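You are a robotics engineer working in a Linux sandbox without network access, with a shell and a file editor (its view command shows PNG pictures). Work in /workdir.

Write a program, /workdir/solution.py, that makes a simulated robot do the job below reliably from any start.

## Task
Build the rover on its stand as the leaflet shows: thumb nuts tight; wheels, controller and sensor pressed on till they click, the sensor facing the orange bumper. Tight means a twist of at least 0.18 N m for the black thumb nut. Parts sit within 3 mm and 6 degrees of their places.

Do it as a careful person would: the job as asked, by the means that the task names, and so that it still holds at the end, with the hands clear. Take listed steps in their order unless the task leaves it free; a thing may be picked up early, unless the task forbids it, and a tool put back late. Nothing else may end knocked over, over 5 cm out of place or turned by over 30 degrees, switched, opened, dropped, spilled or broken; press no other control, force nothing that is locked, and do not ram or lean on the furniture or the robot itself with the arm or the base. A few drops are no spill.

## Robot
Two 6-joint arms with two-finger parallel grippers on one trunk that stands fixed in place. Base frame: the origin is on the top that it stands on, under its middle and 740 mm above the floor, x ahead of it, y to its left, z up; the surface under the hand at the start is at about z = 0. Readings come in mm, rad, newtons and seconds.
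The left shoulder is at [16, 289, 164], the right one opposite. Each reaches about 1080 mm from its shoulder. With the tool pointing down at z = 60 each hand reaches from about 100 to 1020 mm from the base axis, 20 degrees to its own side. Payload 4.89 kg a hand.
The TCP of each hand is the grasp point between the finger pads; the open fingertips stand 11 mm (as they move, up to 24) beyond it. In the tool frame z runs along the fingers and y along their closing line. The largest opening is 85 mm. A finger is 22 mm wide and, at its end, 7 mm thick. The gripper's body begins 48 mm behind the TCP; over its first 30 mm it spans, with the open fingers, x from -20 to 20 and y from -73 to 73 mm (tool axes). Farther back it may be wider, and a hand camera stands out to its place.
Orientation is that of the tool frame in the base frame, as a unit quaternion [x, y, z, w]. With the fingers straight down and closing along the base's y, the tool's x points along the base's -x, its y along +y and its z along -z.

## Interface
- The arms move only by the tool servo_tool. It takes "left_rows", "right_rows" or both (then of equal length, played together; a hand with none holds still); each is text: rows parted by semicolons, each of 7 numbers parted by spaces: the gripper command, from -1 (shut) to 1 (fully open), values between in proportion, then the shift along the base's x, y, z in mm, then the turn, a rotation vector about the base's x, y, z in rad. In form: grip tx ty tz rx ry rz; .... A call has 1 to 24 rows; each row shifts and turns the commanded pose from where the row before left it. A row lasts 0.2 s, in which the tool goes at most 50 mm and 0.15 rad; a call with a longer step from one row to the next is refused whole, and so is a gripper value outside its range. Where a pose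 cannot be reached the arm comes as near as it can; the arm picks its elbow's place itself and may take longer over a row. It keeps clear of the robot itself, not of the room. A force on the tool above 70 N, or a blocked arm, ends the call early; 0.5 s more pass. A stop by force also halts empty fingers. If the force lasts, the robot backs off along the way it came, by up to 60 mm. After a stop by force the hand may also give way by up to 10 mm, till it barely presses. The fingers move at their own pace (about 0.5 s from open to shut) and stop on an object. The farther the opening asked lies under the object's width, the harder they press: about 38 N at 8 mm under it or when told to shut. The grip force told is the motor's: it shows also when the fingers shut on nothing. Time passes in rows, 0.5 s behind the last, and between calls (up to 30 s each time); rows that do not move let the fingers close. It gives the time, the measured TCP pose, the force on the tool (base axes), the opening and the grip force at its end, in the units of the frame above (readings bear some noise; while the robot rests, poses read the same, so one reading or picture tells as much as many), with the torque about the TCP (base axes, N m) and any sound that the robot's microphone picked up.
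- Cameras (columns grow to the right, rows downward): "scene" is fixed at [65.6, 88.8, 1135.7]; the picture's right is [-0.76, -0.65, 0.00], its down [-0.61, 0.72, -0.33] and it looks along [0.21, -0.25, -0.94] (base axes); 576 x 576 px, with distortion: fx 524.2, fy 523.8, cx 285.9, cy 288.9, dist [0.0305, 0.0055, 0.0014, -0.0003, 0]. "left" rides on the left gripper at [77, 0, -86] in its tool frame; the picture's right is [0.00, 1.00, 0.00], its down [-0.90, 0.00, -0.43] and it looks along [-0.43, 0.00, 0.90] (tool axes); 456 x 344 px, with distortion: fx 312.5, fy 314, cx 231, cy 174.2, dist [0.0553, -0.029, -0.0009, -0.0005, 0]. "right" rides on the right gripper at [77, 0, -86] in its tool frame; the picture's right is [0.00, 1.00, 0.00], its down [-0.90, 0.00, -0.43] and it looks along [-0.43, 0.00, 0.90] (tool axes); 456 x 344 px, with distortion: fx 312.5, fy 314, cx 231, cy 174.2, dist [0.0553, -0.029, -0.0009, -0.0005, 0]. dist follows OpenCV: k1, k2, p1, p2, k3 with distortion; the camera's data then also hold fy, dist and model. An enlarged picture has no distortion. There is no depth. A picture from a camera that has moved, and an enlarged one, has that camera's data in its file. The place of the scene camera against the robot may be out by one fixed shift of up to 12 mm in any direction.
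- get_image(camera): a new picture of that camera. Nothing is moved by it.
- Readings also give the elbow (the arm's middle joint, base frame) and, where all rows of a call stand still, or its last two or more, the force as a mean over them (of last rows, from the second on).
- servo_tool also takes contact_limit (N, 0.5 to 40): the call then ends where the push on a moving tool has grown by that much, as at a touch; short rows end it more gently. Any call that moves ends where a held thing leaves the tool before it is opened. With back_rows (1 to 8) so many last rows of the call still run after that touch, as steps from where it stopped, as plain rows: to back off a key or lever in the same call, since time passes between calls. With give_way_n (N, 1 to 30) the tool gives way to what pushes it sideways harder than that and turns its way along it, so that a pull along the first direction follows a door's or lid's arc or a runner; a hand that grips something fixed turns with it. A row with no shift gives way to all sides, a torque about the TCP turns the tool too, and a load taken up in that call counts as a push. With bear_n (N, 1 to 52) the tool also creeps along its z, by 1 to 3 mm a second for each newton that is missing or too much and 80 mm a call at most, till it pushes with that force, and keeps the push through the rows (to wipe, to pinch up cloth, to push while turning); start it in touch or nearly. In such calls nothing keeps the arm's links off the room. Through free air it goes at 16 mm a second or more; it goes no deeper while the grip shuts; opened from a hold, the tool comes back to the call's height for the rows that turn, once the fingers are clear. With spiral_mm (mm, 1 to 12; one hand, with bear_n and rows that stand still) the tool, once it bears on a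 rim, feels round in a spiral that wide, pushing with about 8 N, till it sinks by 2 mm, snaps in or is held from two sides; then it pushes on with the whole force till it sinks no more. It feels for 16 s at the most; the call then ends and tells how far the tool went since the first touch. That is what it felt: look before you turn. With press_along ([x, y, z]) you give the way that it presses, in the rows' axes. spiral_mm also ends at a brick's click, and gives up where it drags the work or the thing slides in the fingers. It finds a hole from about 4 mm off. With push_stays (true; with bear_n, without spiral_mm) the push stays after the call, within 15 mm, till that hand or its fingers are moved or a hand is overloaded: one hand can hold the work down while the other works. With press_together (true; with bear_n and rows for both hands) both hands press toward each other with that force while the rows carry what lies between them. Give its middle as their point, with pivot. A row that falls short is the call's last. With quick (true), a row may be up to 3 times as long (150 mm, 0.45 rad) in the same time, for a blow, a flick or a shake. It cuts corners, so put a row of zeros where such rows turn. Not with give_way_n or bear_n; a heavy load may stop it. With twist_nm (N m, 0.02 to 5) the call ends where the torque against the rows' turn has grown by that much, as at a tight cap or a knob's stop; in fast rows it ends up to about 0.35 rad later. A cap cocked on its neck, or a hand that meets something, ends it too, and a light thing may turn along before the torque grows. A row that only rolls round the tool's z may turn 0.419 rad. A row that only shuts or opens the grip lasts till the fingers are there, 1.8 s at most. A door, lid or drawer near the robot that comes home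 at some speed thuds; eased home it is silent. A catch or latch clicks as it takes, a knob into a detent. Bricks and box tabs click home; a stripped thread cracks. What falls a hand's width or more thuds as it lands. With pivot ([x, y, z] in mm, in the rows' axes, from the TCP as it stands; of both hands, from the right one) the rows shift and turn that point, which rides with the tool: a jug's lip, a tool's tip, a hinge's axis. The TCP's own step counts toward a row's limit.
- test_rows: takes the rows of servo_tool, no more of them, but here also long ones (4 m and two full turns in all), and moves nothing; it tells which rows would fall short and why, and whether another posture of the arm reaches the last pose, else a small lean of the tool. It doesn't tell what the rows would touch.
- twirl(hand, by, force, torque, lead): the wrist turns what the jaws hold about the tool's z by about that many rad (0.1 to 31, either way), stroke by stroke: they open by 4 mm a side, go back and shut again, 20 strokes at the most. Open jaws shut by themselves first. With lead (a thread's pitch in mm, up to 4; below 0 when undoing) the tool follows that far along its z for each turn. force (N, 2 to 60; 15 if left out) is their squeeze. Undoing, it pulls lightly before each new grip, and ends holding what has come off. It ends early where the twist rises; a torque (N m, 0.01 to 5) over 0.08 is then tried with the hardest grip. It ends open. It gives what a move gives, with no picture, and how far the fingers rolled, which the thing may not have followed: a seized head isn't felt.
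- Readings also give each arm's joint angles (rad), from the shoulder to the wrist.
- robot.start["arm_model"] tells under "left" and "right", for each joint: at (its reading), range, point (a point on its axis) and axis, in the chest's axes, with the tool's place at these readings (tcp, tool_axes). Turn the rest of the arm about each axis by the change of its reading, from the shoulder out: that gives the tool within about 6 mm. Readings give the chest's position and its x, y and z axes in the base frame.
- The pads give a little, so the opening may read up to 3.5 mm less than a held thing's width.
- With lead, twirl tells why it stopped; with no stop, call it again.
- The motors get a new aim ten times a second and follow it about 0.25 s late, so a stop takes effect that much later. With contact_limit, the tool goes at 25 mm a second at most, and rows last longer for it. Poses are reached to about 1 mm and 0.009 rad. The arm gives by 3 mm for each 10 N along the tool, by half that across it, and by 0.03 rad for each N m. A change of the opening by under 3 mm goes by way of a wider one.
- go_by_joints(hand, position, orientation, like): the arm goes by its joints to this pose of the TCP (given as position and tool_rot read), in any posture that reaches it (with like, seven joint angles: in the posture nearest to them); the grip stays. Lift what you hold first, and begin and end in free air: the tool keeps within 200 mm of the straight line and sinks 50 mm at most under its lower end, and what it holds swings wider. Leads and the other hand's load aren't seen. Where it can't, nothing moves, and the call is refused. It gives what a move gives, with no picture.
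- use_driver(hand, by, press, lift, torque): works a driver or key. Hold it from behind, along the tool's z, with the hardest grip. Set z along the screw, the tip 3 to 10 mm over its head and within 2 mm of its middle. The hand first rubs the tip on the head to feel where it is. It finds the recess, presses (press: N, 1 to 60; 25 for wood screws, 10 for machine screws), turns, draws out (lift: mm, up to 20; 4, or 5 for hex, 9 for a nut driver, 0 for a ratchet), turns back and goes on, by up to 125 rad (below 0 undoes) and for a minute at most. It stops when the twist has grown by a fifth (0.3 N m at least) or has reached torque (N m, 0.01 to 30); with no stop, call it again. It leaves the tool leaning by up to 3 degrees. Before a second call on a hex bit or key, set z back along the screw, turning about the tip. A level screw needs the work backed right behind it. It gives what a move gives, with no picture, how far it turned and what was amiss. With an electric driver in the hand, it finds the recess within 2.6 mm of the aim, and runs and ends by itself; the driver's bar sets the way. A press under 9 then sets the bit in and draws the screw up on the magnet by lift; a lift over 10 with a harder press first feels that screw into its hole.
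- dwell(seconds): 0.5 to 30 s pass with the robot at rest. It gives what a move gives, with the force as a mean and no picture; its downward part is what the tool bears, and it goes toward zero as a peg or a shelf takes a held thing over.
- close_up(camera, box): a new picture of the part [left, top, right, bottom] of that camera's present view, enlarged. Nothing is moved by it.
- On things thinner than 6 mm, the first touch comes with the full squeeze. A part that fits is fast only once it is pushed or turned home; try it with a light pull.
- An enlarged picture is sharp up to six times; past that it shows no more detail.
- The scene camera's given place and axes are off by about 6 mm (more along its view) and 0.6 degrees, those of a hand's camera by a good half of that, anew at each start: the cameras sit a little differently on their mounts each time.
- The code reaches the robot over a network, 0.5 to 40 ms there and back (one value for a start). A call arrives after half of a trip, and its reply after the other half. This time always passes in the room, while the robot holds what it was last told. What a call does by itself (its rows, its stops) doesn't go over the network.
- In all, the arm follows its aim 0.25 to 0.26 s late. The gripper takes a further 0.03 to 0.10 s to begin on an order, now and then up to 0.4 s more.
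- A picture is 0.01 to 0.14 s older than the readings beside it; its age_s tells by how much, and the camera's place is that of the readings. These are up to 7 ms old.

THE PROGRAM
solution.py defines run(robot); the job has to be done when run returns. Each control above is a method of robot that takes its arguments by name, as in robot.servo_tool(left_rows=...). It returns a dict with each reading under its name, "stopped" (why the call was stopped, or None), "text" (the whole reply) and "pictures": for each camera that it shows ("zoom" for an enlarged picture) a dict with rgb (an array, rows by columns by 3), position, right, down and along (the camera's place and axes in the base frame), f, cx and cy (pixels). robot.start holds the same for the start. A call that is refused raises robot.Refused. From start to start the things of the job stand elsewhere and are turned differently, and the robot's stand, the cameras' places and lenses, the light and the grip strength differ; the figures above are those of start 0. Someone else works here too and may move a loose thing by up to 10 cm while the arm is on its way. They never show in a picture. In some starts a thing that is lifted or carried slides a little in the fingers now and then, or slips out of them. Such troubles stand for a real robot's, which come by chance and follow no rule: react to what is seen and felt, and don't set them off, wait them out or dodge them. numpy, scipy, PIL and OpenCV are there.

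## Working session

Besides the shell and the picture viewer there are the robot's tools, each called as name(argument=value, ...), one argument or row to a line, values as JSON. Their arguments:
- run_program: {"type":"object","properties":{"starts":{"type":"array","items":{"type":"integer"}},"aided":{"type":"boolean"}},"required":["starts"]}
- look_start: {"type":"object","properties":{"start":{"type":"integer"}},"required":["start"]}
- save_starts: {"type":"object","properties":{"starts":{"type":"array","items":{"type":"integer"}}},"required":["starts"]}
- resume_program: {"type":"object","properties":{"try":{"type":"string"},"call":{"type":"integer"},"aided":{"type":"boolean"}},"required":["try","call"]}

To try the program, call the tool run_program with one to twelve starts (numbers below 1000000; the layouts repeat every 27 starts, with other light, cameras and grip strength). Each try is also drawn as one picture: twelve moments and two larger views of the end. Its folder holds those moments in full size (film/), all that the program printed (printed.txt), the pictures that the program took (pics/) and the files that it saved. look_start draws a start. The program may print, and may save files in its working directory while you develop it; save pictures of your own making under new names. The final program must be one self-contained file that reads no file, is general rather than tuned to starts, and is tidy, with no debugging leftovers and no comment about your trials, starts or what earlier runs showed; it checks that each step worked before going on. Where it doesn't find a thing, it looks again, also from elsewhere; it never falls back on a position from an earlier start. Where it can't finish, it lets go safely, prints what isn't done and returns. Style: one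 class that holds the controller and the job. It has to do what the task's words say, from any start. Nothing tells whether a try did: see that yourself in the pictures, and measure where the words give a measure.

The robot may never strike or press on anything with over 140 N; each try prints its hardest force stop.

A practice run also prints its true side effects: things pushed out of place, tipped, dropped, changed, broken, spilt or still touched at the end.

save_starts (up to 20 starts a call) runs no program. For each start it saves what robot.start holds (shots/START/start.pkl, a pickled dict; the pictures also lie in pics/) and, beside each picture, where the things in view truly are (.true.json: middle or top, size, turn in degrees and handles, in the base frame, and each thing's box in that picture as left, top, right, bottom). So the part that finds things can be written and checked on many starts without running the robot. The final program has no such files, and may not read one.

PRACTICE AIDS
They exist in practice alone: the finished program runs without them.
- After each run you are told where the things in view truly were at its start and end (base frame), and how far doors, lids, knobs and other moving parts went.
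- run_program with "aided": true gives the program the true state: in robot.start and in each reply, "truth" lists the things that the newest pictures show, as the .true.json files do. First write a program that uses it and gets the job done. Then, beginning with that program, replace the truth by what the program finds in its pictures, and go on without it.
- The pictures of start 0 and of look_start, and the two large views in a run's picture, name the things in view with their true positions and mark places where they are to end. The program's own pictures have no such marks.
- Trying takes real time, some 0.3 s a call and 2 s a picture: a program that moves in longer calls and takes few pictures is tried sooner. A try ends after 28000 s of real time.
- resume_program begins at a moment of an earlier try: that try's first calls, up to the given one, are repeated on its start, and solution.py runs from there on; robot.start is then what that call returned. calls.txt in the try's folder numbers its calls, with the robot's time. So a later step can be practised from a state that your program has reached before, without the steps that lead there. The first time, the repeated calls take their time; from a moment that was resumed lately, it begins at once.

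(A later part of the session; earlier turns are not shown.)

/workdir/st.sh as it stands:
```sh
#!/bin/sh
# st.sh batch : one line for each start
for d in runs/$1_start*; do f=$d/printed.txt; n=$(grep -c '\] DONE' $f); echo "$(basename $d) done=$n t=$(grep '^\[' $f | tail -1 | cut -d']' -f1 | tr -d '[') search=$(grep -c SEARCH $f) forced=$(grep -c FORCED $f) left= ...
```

run_program(
  starts=[27,28,29,30,31,32,33,34,35,36,38,40],
)

```text
start 27: the program ran to its end; ended at 296 s after 316 calls; force stops 0; side effects: none; picture: runs/022_start27/film.png
truly, at the start (base frame, mm): yellow gear motor middle [240.0, 36.0, 11.0], turned 24.0 degrees; yellow gear motor middle [128.0, 111.0, 11.0], turned -149.0 degrees; yellow gear motor middle [218.0, -186.0, 11.0], turned -9.0 degrees; yellow gear motor middle [328.0, -260.0, 11.0], turned -166.0 degrees; blue battery pack middle [439.0, 60.0, 10.0], turned -171.0 degrees; wooden deck middle [397.0, -385.0, 26.0], turned -77.0 degrees; white spacer middle [402.0, 179.0, 12.0], turned -129.0 degrees; white spacer middle [224.0, 206.0, 12.0], turned 14.0 degrees; white spacer middle [479.0, 172.0, 12.0], turned -176.0 degrees; white spacer middle [344.0, 394.0, 12.0], turned 92.0 degrees; rover wheel middle [119.0, 230.0, 34.0], turned 3.0 degrees; rover wheel middle [116.0, 290.0, 34.0], turned -177.0 degrees; rover wheel middle [164.0, -316.0, 34.0], turned 14.0 degrees; rover wheel middle [179.0, -374.0, 34.0], turned -166.0 degrees; black thumb nut middle [170.0, -64.0, 9.0], turned 168.0 degrees; black thumb nut middle [243.0, -446.0, 9.0], turned 146.0 degrees
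truly, at the end (base frame, mm): yellow gear motor middle [346.0, -106.0, 55.0], turned -180.0 degrees; yellow gear motor middle [159.0, 112.0, 11.0], turned -147.0 degrees; yellow gear motor middle [255.0, -105.0, 55.0], turned 0.0 degrees; yellow gear motor middle [255.0, 6.0, 55.0], turned 0.0 degrees; blue battery pack middle [301.0, -49.0, 54.0], turned -90.0 degrees; wooden deck middle [397.0, -385.0, 26.0], turned -77.0 degrees; white spacer middle [402.0, 179.0, 12.0], turned -129.0 degrees; white spacer middle [224.0, 206.0, 12.0], turned 14.0 degrees; white spacer middle [479.0, 172.0, 12.0], turned -176.0 degrees; white spacer middle [344.0, 394.0, 12.0], turned 92.0 degrees; rover wheel middle [119.0, 230.0, 34.0], turned 3.0 degrees; rover wheel middle [116.0, 290.0, 34.0], turned -177.0 degrees; black thumb nut middle [170.0, -64.0, 9.0], turned 168.0 degrees; black thumb nut middle [243.0, -446.0, 9.0], turned 146.0 degrees; black thumb nut middle [430.0, -195.0, 9.0], turned -100.0 degrees; black thumb nut middle [375.0, -205.0, 9.0], turned 174.0 degrees

start 28: the program ran to its end; ended at 2089 s after 1615 calls; force stops 0; side effects: none; picture: runs/022_start28/film.png
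truly, at the start (base frame, mm): yellow gear motor middle [173.0, 81.0, 11.0], turned -3.0 degrees; yellow gear motor middle [211.0, 140.0, 11.0], turned 164.0 degrees; yellow gear motor middle [262.0, -163.0, 11.0], turned 9.0 degrees; yellow gear motor middle [245.0, -278.0, 11.0], turned -147.0 degrees; blue battery pack middle [330.0, 139.0, 10.0], turned 89.0 degrees; wooden deck middle [508.0, -318.0, 26.0], turned -123.0 degrees; white spacer middle [394.0, 168.0, 12.0], turned -91.0 degrees; white spacer middle [179.0, -248.0, 12.0], turned -116.0 degrees; white spacer middle [97.0, 227.0, 12.0], turned -120.0 degrees; white spacer middle [312.0, 305.0, 12.0], turned -150.0 degrees; rover wheel middle [210.0, 227.0, 34.0], turned 8.0 degrees; rover wheel middle [202.0, 286.0, 34.0], turned -172.0 degrees; rover wheel middle [299.0, -387.0, 34.0], turned -29.0 degrees; rover wheel middle [270.0, -440.0, 34.0], turned 151.0 degrees; black thumb nut middle [324.0, -213.0, 9.0], turned -93.0 degrees; black thumb nut middle [162.0, -19.0, 9.0], turned 10.0 degrees
truly, at the end (base frame, mm): wooden deck middle [299.0, -50.0, 93.0], turned -90.0 degrees; rover wheel middle [365.0, -124.0, 54.0], turned -180.0 degrees; rover wheel middle [367.0, 23.0, 54.0], turned 178.0 degrees; rover wheel middle [234.0, -123.0, 54.0], turned -1.0 degrees; rover wheel middle [234.0, 24.0, 54.0], turned -1.0 degrees; black thumb nut middle [389.0, -84.0, 80.0], turned 21.0 degrees; black thumb nut middle [389.0, -16.0, 80.0], turned 95.0 degrees; black thumb nut middle [211.0, -84.0, 80.0], turned 38.0 degrees; black thumb nut middle [211.0, -16.0, 80.0], turned -137.0 degrees; green controller middle [335.0, -50.0, 80.0], turned -90.0 degrees; distance sensor middle [266.0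, -50.0, 125.0], turned -90.0 degrees; small stock bin middle [350.0, -580.0, 35.0], turned -90.0 degrees; small stock bin middle [350.0, 480.0, 35.0], turned -90.0 degrees

start 29: the program ran to its end; ended at 1477 s after 1060 calls; force stops 0; side effects: none; picture: runs/022_start29/film.png
truly, at the start (base frame, mm): yellow gear motor middle [302.0, 17.0, 11.0], turned -11.0 degrees; yellow gear motor middle [212.0, 55.0, 11.0], turned 149.0 degrees; yellow gear motor middle [181.0, -191.0, 11.0], turned -1.0 degrees; yellow gear motor middle [198.0, -325.0, 11.0], turned 150.0 degrees; blue battery pack middle [442.0, -66.0, 10.0], turned -79.0 degrees; wooden deck middle [436.0, -480.0, 26.0], turned -95.0 degrees; white spacer middle [151.0, -65.0, 12.0], turned 120.0 degrees; white spacer middle [355.0, -259.0, 12.0], turned 34.0 degrees; white spacer middle [157.0, -20.0, 12.0], turned 108.0 degrees; white spacer middle [354.0, 284.0, 12.0], turned -160.0 degrees; rover wheel middle [111.0, 86.0, 34.0], turned 20.0 degrees; rover wheel middle [90.0, 143.0, 34.0], turned -160.0 degrees; rover wheel middle [220.0, -412.0, 34.0], turned -4.0 degrees; rover wheel middle [215.0, -472.0, 34.0], turned 176.0 degrees; black thumb nut middle [426.0, -322.0, 9.0], turned 35.0 degrees; black thumb nut middle [481.0, -132.0, 9.0], turned -82.0 degrees
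truly, at the end (base frame, mm): blue battery pack middle [300.0, -101.0, 54.0], turned -90.0 degrees; wooden deck middle [300.0, -100.0, 93.0], turned -89.0 degrees; rover wheel middle [234.0, -27.0, 54.0], turned -180.0 degrees; rover wheel middle [366.0, -27.0, 54.0], turned 178.0 degrees; rover wheel middle [366.0, -173.0, 54.0], turned 178.0 degrees; black thumb nut middle [211.0, -66.0, 80.0], turned 19.0 degrees; black thumb nut middle [389.0, -66.0, 80.0], turned -142.0 degrees; black thumb nut middle [211.0, -134.0, 80.0], turned -14.0 degrees; black thumb nut middle [389.0, -134.0, 80.0], turned 174.0 degrees; green controller middle [336.0, -100.0, 80.0], turned -90.0 degrees; distance sensor middle [268.0, -101.0, 125.0], turned -89.0 degrees; small stock bin middle [350.0, -630.0, 35.0], turned -90.0 degrees; small stock bin middle [350.0, 430.0, 35.0], turned -90.0 degrees; wheel rest middle [217.0, -444.0, 6.0], turned -95.0 degrees

start 30: the program ran to its end; ended at 1441 s after 989 calls; force stops 0; side effects: none; picture: runs/022_start30/film.png
truly, at the start (base frame, mm): yellow gear motor middle [159.0, 37.0, 11.0], turned -36.0 degrees; yellow gear motor middle [271.0, 44.0, 11.0], turned -151.0 degrees; yellow gear motor middle [128.0, -126.0, 11.0], turned 31.0 degrees; yellow gear motor middle [357.0, -147.0, 11.0], turned -156.0 degrees; blue battery pack middle [403.0, 290.0, 10.0], turned -30.0 degrees; wooden deck middle [422.0, -356.0, 26.0], turned 15.0 degrees; white spacer middle [260.0, 391.0, 12.0], turned 70.0 degrees; white spacer middle [182.0, 232.0, 12.0], turned 94.0 degrees; white spacer middle [378.0, 95.0, 12.0], turned -137.0 degrees; white spacer middle [415.0, 151.0, 12.0], turned 60.0 degrees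; rover wheel middle [315.0, 145.0, 34.0], turned -4.0 degrees; rover wheel middle [319.0, 205.0, 34.0], turned 176.0 degrees; rover wheel middle [277.0, -325.0, 34.0], turned -22.0 degrees; rover wheel middle [254.0, -381.0, 34.0], turned 158.0 degrees; black thumb nut middle [108.0, -222.0, 9.0], turned 24.0 degrees; black thumb nut middle [483.0, -179.0, 9.0], turned -103.0 degrees
truly, at the end (base frame, mm): wooden deck middle [300.0, -50.0, 93.0], turned -90.0 degrees; rover wheel middle [234.0, 23.0, 54.0], turned 0.0 degrees; rover wheel middle [234.0, -123.0, 54.0], turned 0.0 degrees; rover wheel middle [366.0, -123.0, 54.0], turned -1.0 degrees; rover wheel middle [365.0, 23.0, 54.0], turned -1.0 degrees; black thumb nut middle [389.0, -16.0, 80.0], turned -111.0 degrees; black thumb nut middle [211.0, -84.0, 80.0], turned -156.0 degrees; black thumb nut middle [211.0, -16.0, 80.0], turned 9.0 degrees; black thumb nut middle [389.0, -84.0, 80.0], turned -55.0 degrees; green controller middle [336.0, -50.0, 80.0], turned 90.0 degrees; distance sensor middle [267.0, -50.0, 125.0], turned -90.0 degrees; small stock bin middle [350.0, -580.0, 35.0], turned -90.0 degrees; small stock bin middle [350.0, 480.0, 35.0], turned -90.0 degrees; wheel rest middle [264.0, -354.0, 6.0], turned -112.0 degrees

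start 31: the program ran to its end; ended at 1459 s after 969 calls; force stops 0; side effects: none; picture: runs/022_start31/film.png
truly, at the start (base frame, mm): yellow gear motor middle [142.0, 26.0, 11.0], turned -17.0 degrees; yellow gear motor middle [230.0, 194.0, 11.0], turned -153.0 degrees; yellow gear motor middle [161.0, -148.0, 11.0], turned 5.0 degrees; yellow gear motor middle [311.0, -203.0, 11.0], turned 144.0 degrees; blue battery pack middle [355.0, 362.0, 10.0], turned 89.0 degrees; wooden deck middle [499.0, -393.0, 26.0], turned -122.0 degrees; white spacer middle [464.0, 181.0, 12.0], turned 170.0 degrees; white spacer middle [441.0, -11.0, 12.0], turned 158.0 degrees; white spacer middle [417.0, 273.0, 12.0], turned 168.0 degrees; white spacer middle [409.0, 44.0, 12.0], turned 145.0 degrees; rover wheel middle [102.0, 236.0, 34.0], turned -33.0 degrees; rover wheel middle [135.0, 287.0, 34.0], turned 147.0 degrees; rover wheel middle [227.0, -303.0, 34.0], turned 1.0 degrees; rover wheel middle [229.0, -363.0, 34.0], turned -179.0 degrees; black thumb nut middle [446.0, -112.0, 9.0], turned -99.0 degrees; black thumb nut middle [319.0, 71.0, 9.0], turned -109.0 degrees
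truly, at the end (base frame, mm): yellow gear motor middle [255.0, -106.0, 55.0], turned 0.0 degrees; wooden deck middle [300.0, -50.0, 93.0], turned -91.0 degrees; rover wheel middle [102.0, 236.0, 34.0], turned -33.0 degrees; rover wheel middle [135.0, 287.0, 34.0], turned 147.0 degrees; rover wheel middle [234.0, -123.0, 54.0], turned -1.0 degrees; black thumb nut middle [390.0, -16.0, 80.0], turned -4.0 degrees; black thumb nut middle [212.0, -15.0, 80.0], turned 163.0 degrees; black thumb nut middle [389.0, -84.0, 80.0], turned -11.0 degrees; black thumb nut middle [211.0, -83.0, 80.0], turned 161.0 degrees; green controller middle [364.0, 137.0, 9.0], turned 109.0 degrees; distance sensor middle [217.0, 45.0, 14.0], turned 67.0 degrees; small stock bin middle [350.0, -580.0, 35.0], turned -90.0 degrees; small stock bin middle [350.0, 480.0, 35.0], turned -90.0 degrees

start 32: the program ran to its end; ended at 1665 s after 1148 calls; force stops 0; side effects: none; picture: runs/022_start32/film.png
truly, at the start (base frame, mm): yellow gear motor middle [312.0, 82.0, 11.0], turned -32.0 degrees; yellow gear motor middle [220.0, 125.0, 11.0], turned -147.0 degrees; yellow gear motor middle [360.0, -272.0, 11.0], turned -175.0 degrees; blue battery pack middle [111.0, 147.0, 10.0], turned 17.0 degrees; wooden deck middle [400.0, -424.0, 26.0], turned 76.0 degrees; white spacer middle [392.0, 272.0, 12.0], turned -81.0 degrees; white spacer middle [418.0, -219.0, 12.0], turned -172.0 degrees; white spacer middle [307.0, -172.0, 12.0], turned -77.0 degrees; rover wheel middle [172.0, 298.0, 34.0], turned -172.0 degrees; rover wheel middle [217.0, -333.0, 34.0], turned 6.0 degrees; rover wheel middle [223.0, -393.0, 34.0], turned -174.0 degrees; black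 thumb nut middle [359.0, 163.0, 9.0], turned -163.0 degrees; black thumb nut middle [285.0, -239.0, 9.0], turned -169.0 degrees; distance sensor middle [404.0, 369.0, 14.0], turned -150.0 degrees; leaflet middle [617.0, -82.0, 133.0], turned -85.0 degrees; rover base middle [296.0, -50.0, 59.0], turned -90.0 degrees
truly, at the end (base frame, mm): yellow gear motor middle [344.0, -106.0, 55.0], turned 180.0 degrees; wooden deck middle [300.0, -50.0, 93.0], turned -90.0 degrees; rover wheel middle [366.0, 23.0, 54.0], turned -177.0 degrees; rover wheel middle [365.0, -123.0, 54.0], turned 0.0 degrees; rover wheel middle [234.0, -124.0, 54.0], turned -1.0 degrees; black thumb nut middle [211.0, -16.0, 80.0], turned 106.0 degrees; black thumb nut middle [389.0, -84.0, 80.0], turned 94.0 degrees; black thumb nut middle [389.0, -16.0, 80.0], turned 163.0 degrees; black thumb nut middle [211.0, -84.0, 80.0], turned 163.0 degrees; green controller middle [336.0, -50.0, 80.0], turned -90.0 degrees; distance sensor middle [268.0, -50.0, 125.0], turned -90.0 degrees; small stock bin middle [350.0, -580.0, 35.0], turned -90.0 degrees; small stock bin middle [351.0, 480.0, 35.0], turned -89.0 degrees; wheel rest middle [220.0, -365.0, 6.0], turned -84.0 degrees

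start 33: the program ran to its end; ended at 1910 s after 1333 calls; force stops 0; side effects: none; picture: runs/022_start33/film.png
truly, at the start (base frame, mm): yellow gear motor middle [309.0, 87.0, 11.0], turned -24.0 degrees; yellow gear motor middle [170.0, 82.0, 11.0], turned -156.0 degrees; yellow gear motor middle [227.0, -182.0, 11.0], turned 27.0 degrees; yellow gear motor middle [135.0, -143.0, 11.0], turned -179.0 degrees; blue battery pack middle [36.0, -109.0, 10.0], turned 24.0 degrees; wooden deck middle [345.0, -439.0, 26.0], turned -87.0 degrees; white spacer middle [501.0, 204.0, 12.0], turned 4.0 degrees; white spacer middle [361.0, -107.0, 12.0], turned 11.0 degrees; white spacer middle [382.0, 247.0, 12.0], turned -59.0 degrees; white spacer middle [112.0, -20.0, 12.0], turned -80.0 degrees; rover wheel middle [112.0, 211.0, 34.0], turned 16.0 degrees; rover wheel middle [96.0, 269.0, 34.0], turned -164.0 degrees; rover wheel middle [54.0, -258.0, 34.0], turned -17.0 degrees; rover wheel middle [38.0, -293.0, 29.0], turned -180.0 degrees; black thumb nut middle [351.0, -322.0, 9.0], turned 175.0 degrees; black thumb nut middle [382.0, -167.0, 9.0], turned -124.0 degrees
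truly, at the end (base frame, mm): wooden deck middle [250.0, -50.0, 93.0], turned -90.0 degrees; white spacer middle [161.0, -84.0, 55.0], turned -17.0 degrees; white spacer middle [161.0, -16.0, 55.0], turned 166.0 degrees; rover wheel middle [184.0, -124.0, 54.0], turned -180.0 degrees; rover wheel middle [184.0, 23.0, 54.0], turned 180.0 degrees; rover wheel middle [315.0, 24.0, 54.0], turned -1.0 degrees; rover wheel middle [316.0, -123.0, 54.0], turned -178.0 degrees; black thumb nut middle [161.0, -84.0, 80.0], turned 170.0 degrees; black thumb nut middle [339.0, -15.0, 80.0], turned -43.0 degrees; black thumb nut middle [161.0, -16.0, 80.0], turned -150.0 degrees; black thumb nut middle [339.0, -83.0, 80.0], turned -172.0 degrees; green controller middle [286.0, -50.0, 80.0], turned -90.0 degrees; distance sensor middle [218.0, -50.0, 125.0], turned -90.0 degrees; small stock bin middle [300.0, -580.0, 35.0], turned -90.0 degrees; small stock bin middle [300.0, 480.0, 35.0], turned -90.0 degrees

start 34: the program ran to its end; ended at 1857 s after 1403 calls; force stops 0; side effects: none; picture: runs/022_start34/film.png
truly, at the start (base frame, mm): yellow gear motor middle [139.0, -38.0, 11.0], turned 34.0 degrees; yellow gear motor middle [139.0, 115.0, 11.0], turned -154.0 degrees; yellow gear motor middle [213.0, -143.0, 11.0], turned 17.0 degrees; yellow gear motor middle [252.0, -262.0, 11.0], turned 176.0 degrees; blue battery pack middle [309.0, 368.0, 10.0], turned -32.0 degrees; wooden deck middle [436.0, -386.0, 26.0], turned -71.0 degrees; white spacer middle [78.0, -20.0, 12.0], turned 88.0 degrees; white spacer middle [439.0, 203.0, 12.0], turned -19.0 degrees; white spacer middle [378.0, 257.0, 12.0], turned -143.0 degrees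; white spacer middle [242.0, 182.0, 12.0], turned 27.0 degrees; rover wheel middle [193.0, 274.0, 34.0], turned 16.0 degrees; rover wheel middle [140.0, -256.0, 34.0], turned -1.0 degrees; rover wheel middle [140.0, -316.0, 34.0], turned 179.0 degrees; black thumb nut middle [417.0, -258.0, 9.0], turned -64.0 degrees; black thumb nut middle [253.0, -424.0, 9.0], turned -100.0 degrees; black thumb nut middle [377.0, -151.0, 9.0], turned 152.0 degrees
truly, at the end (base frame, mm): wooden deck middle [300.0, -50.0, 93.0], turned -90.0 degrees; rover wheel middle [234.0, 24.0, 54.0], turned 0.0 degrees; rover wheel middle [365.0, -123.0, 54.0], turned -1.0 degrees; rover wheel middle [234.0, -123.0, 54.0], turned -1.0 degrees; rover wheel middle [365.0, 23.0, 54.0], turned 0.0 degrees; black thumb nut middle [211.0, -84.0, 80.0], turned -112.0 degrees; black thumb nut middle [389.0, -16.0, 80.0], turned -7.0 degrees; black thumb nut middle [389.0, -84.0, 80.0], turned 17.0 degrees; black thumb nut middle [211.0, -16.0, 80.0], turned -1.0 degrees; green controller middle [336.0, -50.0, 80.0], turned 90.0 degrees; distance sensor middle [268.0, -49.0, 125.0], turned -90.0 degrees; small stock bin middle [350.0, -580.0, 35.0], turned -90.0 degrees; small stock bin middle [350.0, 481.0, 35.0], turned -90.0 degrees

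start 35: the program ran to its end; ended at 1609 s after 1133 calls; force stops 0; side effects: none; picture: runs/022_start35/film.png
truly, at the start (base frame, mm): yellow gear motor middle [144.0, 46.0, 11.0], turned 23.0 degrees; yellow gear motor middle [246.0, 173.0, 11.0], turned 169.0 degrees; yellow gear motor middle [258.0, -81.0, 11.0], turned -27.0 degrees; yellow gear motor middle [356.0, -52.0, 11.0], turned 148.0 degrees; blue battery pack middle [343.0, 412.0, 10.0], turned -25.0 degrees; wooden deck middle [431.0, -338.0, 26.0], turned -94.0 degrees; white spacer middle [359.0, 335.0, 12.0], turned -94.0 degrees; white spacer middle [424.0, 43.0, 12.0], turned -167.0 degrees; white spacer middle [93.0, 204.0, 12.0], turned 57.0 degrees; white spacer middle [122.0, 109.0, 12.0], turned 30.0 degrees; rover wheel middle [76.0, -211.0, 34.0], turned 37.0 degrees; rover wheel middle [112.0, -259.0, 34.0], turned -143.0 degrees; black thumb nut middle [475.0, -6.0, 9.0], turned -86.0 degrees; black thumb nut middle [356.0, -184.0, 9.0], turned 166.0 degrees; black thumb nut middle [372.0, 149.0, 9.0], turned -159.0 degrees; black thumb nut middle [484.0, -173.0, 9.0], turned 39.0 degrees
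truly, at the end (base frame, mm): yellow gear motor middle [255.0, 106.0, 55.0], turned 1.0 degrees; blue battery pack middle [301.0, 49.0, 54.0], turned 90.0 degrees; wooden deck middle [299.0, 49.0, 93.0], turned -90.0 degrees; white spacer middle [390.0, 83.0, 55.0], turned -62.0 degrees; rover wheel middle [234.0, 123.0, 54.0], turned 2.0 degrees; rover wheel middle [366.0, -23.0, 54.0], turned 2.0 degrees; rover wheel middle [235.0, -23.0, 54.0], turned -1.0 degrees; rover wheel middle [366.0, 123.0, 54.0], turned -1.0 degrees; black thumb nut middle [211.0, 84.0, 80.0], turned -127.0 degrees; black thumb nut middle [211.0, 16.0, 80.0], turned 139.0 degrees; black thumb nut middle [389.0, 84.0, 80.0], turned -172.0 degrees; black thumb nut middle [389.0, 16.0, 80.0], turned -10.0 degrees; green controller middle [335.0, 49.0, 80.0], turned 90.0 degrees; distance sensor middle [279.0, 154.0, 23.0], turned 148.0 degrees; small stock bin middle [350.0, 580.0, 35.0], turned -90.0 degrees; small stock bin middle [350.0, -480.0, 35.0], turned -90.0 degrees

start 36: the program ran to its end; ended at 1445 s after 991 calls; force stops 0; side effects: none; picture: runs/022_start36/film.png
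truly, at the start (base frame, mm): yellow gear motor middle [218.0, 191.0, 11.0], turned -13.0 degrees; yellow gear motor middle [217.0, 287.0, 11.0], turned 174.0 degrees; yellow gear motor middle [249.0, -76.0, 11.0], turned 3.0 degrees; yellow gear motor middle [365.0, -160.0, 11.0], turned -150.0 degrees; blue battery pack middle [361.0, 407.0, 10.0], turned -86.0 degrees; wooden deck middle [449.0, -346.0, 26.0], turned -89.0 degrees; white spacer middle [366.0, 153.0, 12.0], turned -90.0 degrees; white spacer middle [445.0, 110.0, 12.0], turned 33.0 degrees; white spacer middle [317.0, 213.0, 12.0], turned 71.0 degrees; white spacer middle [194.0, 397.0, 12.0], turned 47.0 degrees; rover wheel middle [127.0, 207.0, 34.0], turned 25.0 degrees; rover wheel middle [101.0, 262.0, 34.0], turned -155.0 degrees; rover wheel middle [198.0, -250.0, 34.0], turned 15.0 degrees; rover wheel middle [213.0, -308.0, 34.0], turned -165.0 degrees; black thumb nut middle [185.0, -34.0, 9.0], turned -90.0 degrees; black thumb nut middle [142.0, 2.0, 9.0], turned -97.0 degrees
truly, at the end (base frame, mm): yellow gear motor middle [255.0, 107.0, 55.0], turned 0.0 degrees; yellow gear motor middle [345.0, 107.0, 55.0], turned -178.0 degrees; blue battery pack middle [300.0, 50.0, 54.0], turned -90.0 degrees; wooden deck middle [301.0, 50.0, 93.0], turned -90.0 degrees; white spacer middle [211.0, 84.0, 55.0], turned 145.0 degrees; rover wheel middle [365.0, 124.0, 54.0], turned 179.0 degrees; rover wheel middle [234.0, 124.0, 54.0], turned -1.0 degrees; black thumb nut middle [389.0, 84.0, 80.0], turned 160.0 degrees; green controller middle [337.0, 50.0, 80.0], turned 90.0 degrees; distance sensor middle [268.0, 50.0, 125.0], turned -90.0 degrees; small stock bin middle [350.0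, 580.0, 35.0], turned -90.0 degrees; small stock bin middle [350.0, -480.0, 35.0], turned -90.0 degrees

start 38: the program ran to its end; ended at 575 s after 557 calls; force stops 0; side effects: none; picture: runs/022_start38/film.png
truly, at the start (base frame, mm): yellow gear motor middle [323.0, 223.0, 11.0], turned -34.0 degrees; yellow gear motor middle [235.0, 216.0, 11.0], turned 160.0 degrees; yellow gear motor middle [172.0, -15.0, 11.0], turned -7.0 degrees; yellow gear motor middle [226.0, -154.0, 11.0], turned -161.0 degrees; blue battery pack middle [96.0, 181.0, 10.0], turned -155.0 degrees; wooden deck middle [521.0, -268.0, 26.0], turned 98.0 degrees; white spacer middle [432.0, -125.0, 12.0], turned 62.0 degrees; white spacer middle [338.0, -147.0, 12.0], turned 48.0 degrees; white spacer middle [345.0, 383.0, 12.0], turned -81.0 degrees; white spacer middle [428.0, 141.0, 12.0], turned -157.0 degrees; rover wheel middle [257.0, 360.0, 34.0], turned 31.0 degrees; rover wheel middle [226.0, 411.0, 34.0], turned -149.0 degrees; rover wheel middle [98.0, -190.0, 34.0], turned 1.0 degrees; rover wheel middle [99.0, -249.0, 34.0], turned -179.0 degrees; black thumb nut middle [277.0, 153.0, 9.0], turned -63.0 degrees; black thumb nut middle [453.0, 33.0, 9.0], turned 137.0 degrees
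truly, at the end (base frame, mm): yellow gear motor middle [255.0, 106.0, 55.0], turned 0.0 degrees; yellow gear motor middle [255.0, -6.0, 55.0], turned 0.0 degrees; yellow gear motor middle [327.0, 26.0, 61.0], turned -175.0 degrees; yellow gear motor middle [346.0, -6.0, 55.0], turned -178.0 degrees; blue battery pack middle [300.0, 50.0, 54.0], turned -89.0 degrees; wooden deck middle [521.0, -268.0, 26.0], turned 98.0 degrees; white spacer middle [432.0, -125.0, 12.0], turned 62.0 degrees; white spacer middle [338.0, -147.0, 12.0], turned 48.0 degrees; white spacer middle [345.0, 383.0, 12.0], turned -81.0 degrees; white spacer middle [428.0, 141.0, 12.0], turned -157.0 degrees; rover wheel middle [226.0, 411.0, 34.0], turned -149.0 degrees; rover wheel middle [98.0, -190.0, 34.0], turned 1.0 degrees; rover wheel middle [99.0, -249.0, 34.0], turned -179.0 degrees; black thumb nut middle [277.0, 153.0, 9.0], turned -63.0 degrees; black thumb nut middle [453.0, 33.0, 9.0], turned 137.0 degrees; black thumb nut middle [271.0, -245.0, 9.0], turned 160.0 degrees

start 40: the program ran to its end; ended at 1405 s after 969 calls; force stops 0; side effects: none; picture: runs/022_start40/film.png
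truly, at the start (base frame, mm): yellow gear motor middle [277.0, 153.0, 11.0], turned 11.0 degrees; yellow gear motor middle [126.0, 173.0, 11.0], turned 148.0 degrees; yellow gear motor middle [255.0, -86.0, 11.0], turned -9.0 degrees; yellow gear motor middle [229.0, -154.0, 11.0], turned -179.0 degrees; blue battery pack middle [361.0, 403.0, 10.0], turned -97.0 degrees; wooden deck middle [591.0, -254.0, 26.0], turned -46.0 degrees; white spacer middle [189.0, -24.0, 12.0], turned -145.0 degrees; white spacer middle [209.0, 268.0, 12.0], turned 115.0 degrees; white spacer middle [210.0, 158.0, 12.0], turned -154.0 degrees; rover wheel middle [264.0, 350.0, 34.0], turned 21.0 degrees; rover wheel middle [243.0, 406.0, 34.0], turned -159.0 degrees; rover wheel middle [102.0, -118.0, 34.0], turned 15.0 degrees; rover wheel middle [118.0, -176.0, 34.0], turned -165.0 degrees; black thumb nut middle [165.0, 111.0, 9.0], turned -112.0 degrees; black thumb nut middle [466.0, 10.0, 9.0], turned 160.0 degrees; black thumb nut middle [179.0, -325.0, 9.0], turned -59.0 degrees
truly, at the end (base frame, mm): blue battery pack middle [300.0, 49.0, 54.0], turned -90.0 degrees; wooden deck middle [300.0, 50.0, 93.0], turned -90.0 degrees; rover wheel middle [366.0, -24.0, 54.0], turned -180.0 degrees; rover wheel middle [366.0, 123.0, 54.0], turned 178.0 degrees; rover wheel middle [235.0, -24.0, 54.0], turned 0.0 degrees; black thumb nut middle [389.0, 84.0, 80.0], turned -134.0 degrees; black thumb nut middle [389.0, 16.0, 80.0], turned -75.0 degrees; green controller middle [336.0, 50.0, 80.0], turned 90.0 degrees; distance sensor middle [268.0, 50.0, 125.0], turned -90.0 degrees; small stock bin middle [350.0, 580.0, 35.0], turned -90.0 degrees; small stock bin middle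 [350.0, -480.0, 35.0], turned -90.0 degrees; wheel rest middle [251.0, 379.0, 6.0], turned -69.0 degrees
```

```bash
cd /workdir && ./st.sh 022 && wc -l src/*.py && cat solution.py
```

```text
022_start27 done=4 t=289 search=1 forced=1 left=1 hard=0 short=0 
022_start28 done=20 t=2083 search=10 forced=8 left=1 hard=0 short=0 
022_start29 done=20 t=1469 search=3 forced=3 left=0 hard=0 short=0 
022_start30 done=20 t=1432 search=0 forced=0 left=0 hard=0 short=0 
022_start31 done=15 t=1452 search=6 forced=4 left=2 hard=0 short=0 [1452] FAILED front right wheel 
022_start32 done=20 t=1656 search=3 forced=2 left=0 hard=0 short=1 
022_start33 done=20 t=1901 search=7 forced=2 left=2 hard=0 short=0 
022_start34 done=20 t=1852 search=7 forced=4 left=0 hard=0 short=1 
022_start35 done=19 t=1599 search=5 forced=4 left=0 hard=0 short=0 [1599] FAILED sensor 
022_start36 done=20 t=1440 search=2 forced=2 left=0 hard=0 short=0 
022_start38 done=4 t=563 search=3 forced=2 left=0 hard=0 short=0 [563] FAILED rear right motor 
022_start40 done=20 t=1400 search=2 forced=0 left=1 hard=0 short=0 
  210 src/a_head.py
  227 src/b_kit.py
  271 src/c_vision.py
  562 src/d_ctrl.py
  545 src/e_job.py
 1815 total
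import sys
sys.path.insert(0,'/workdir')
from dev import *
def run(robot):
    b=Dev(robot); b.DROP=0.15
    try:
        ok=b.survey(); b.save('survey')
        for k,seat in enumerate(b.seats):
            if not b.fill(seat): b.save('fail'); return
            if k in(8,9,13,17): b.save('seat%d'%k)
    except Exception:
        import traceback; traceback.print_exc(file=sys.stdout); b.save('fail')
    finally:
        for h in HANDS: b.park(h)
        print('cpu',time.process_time()); print('\n'*3000)
```

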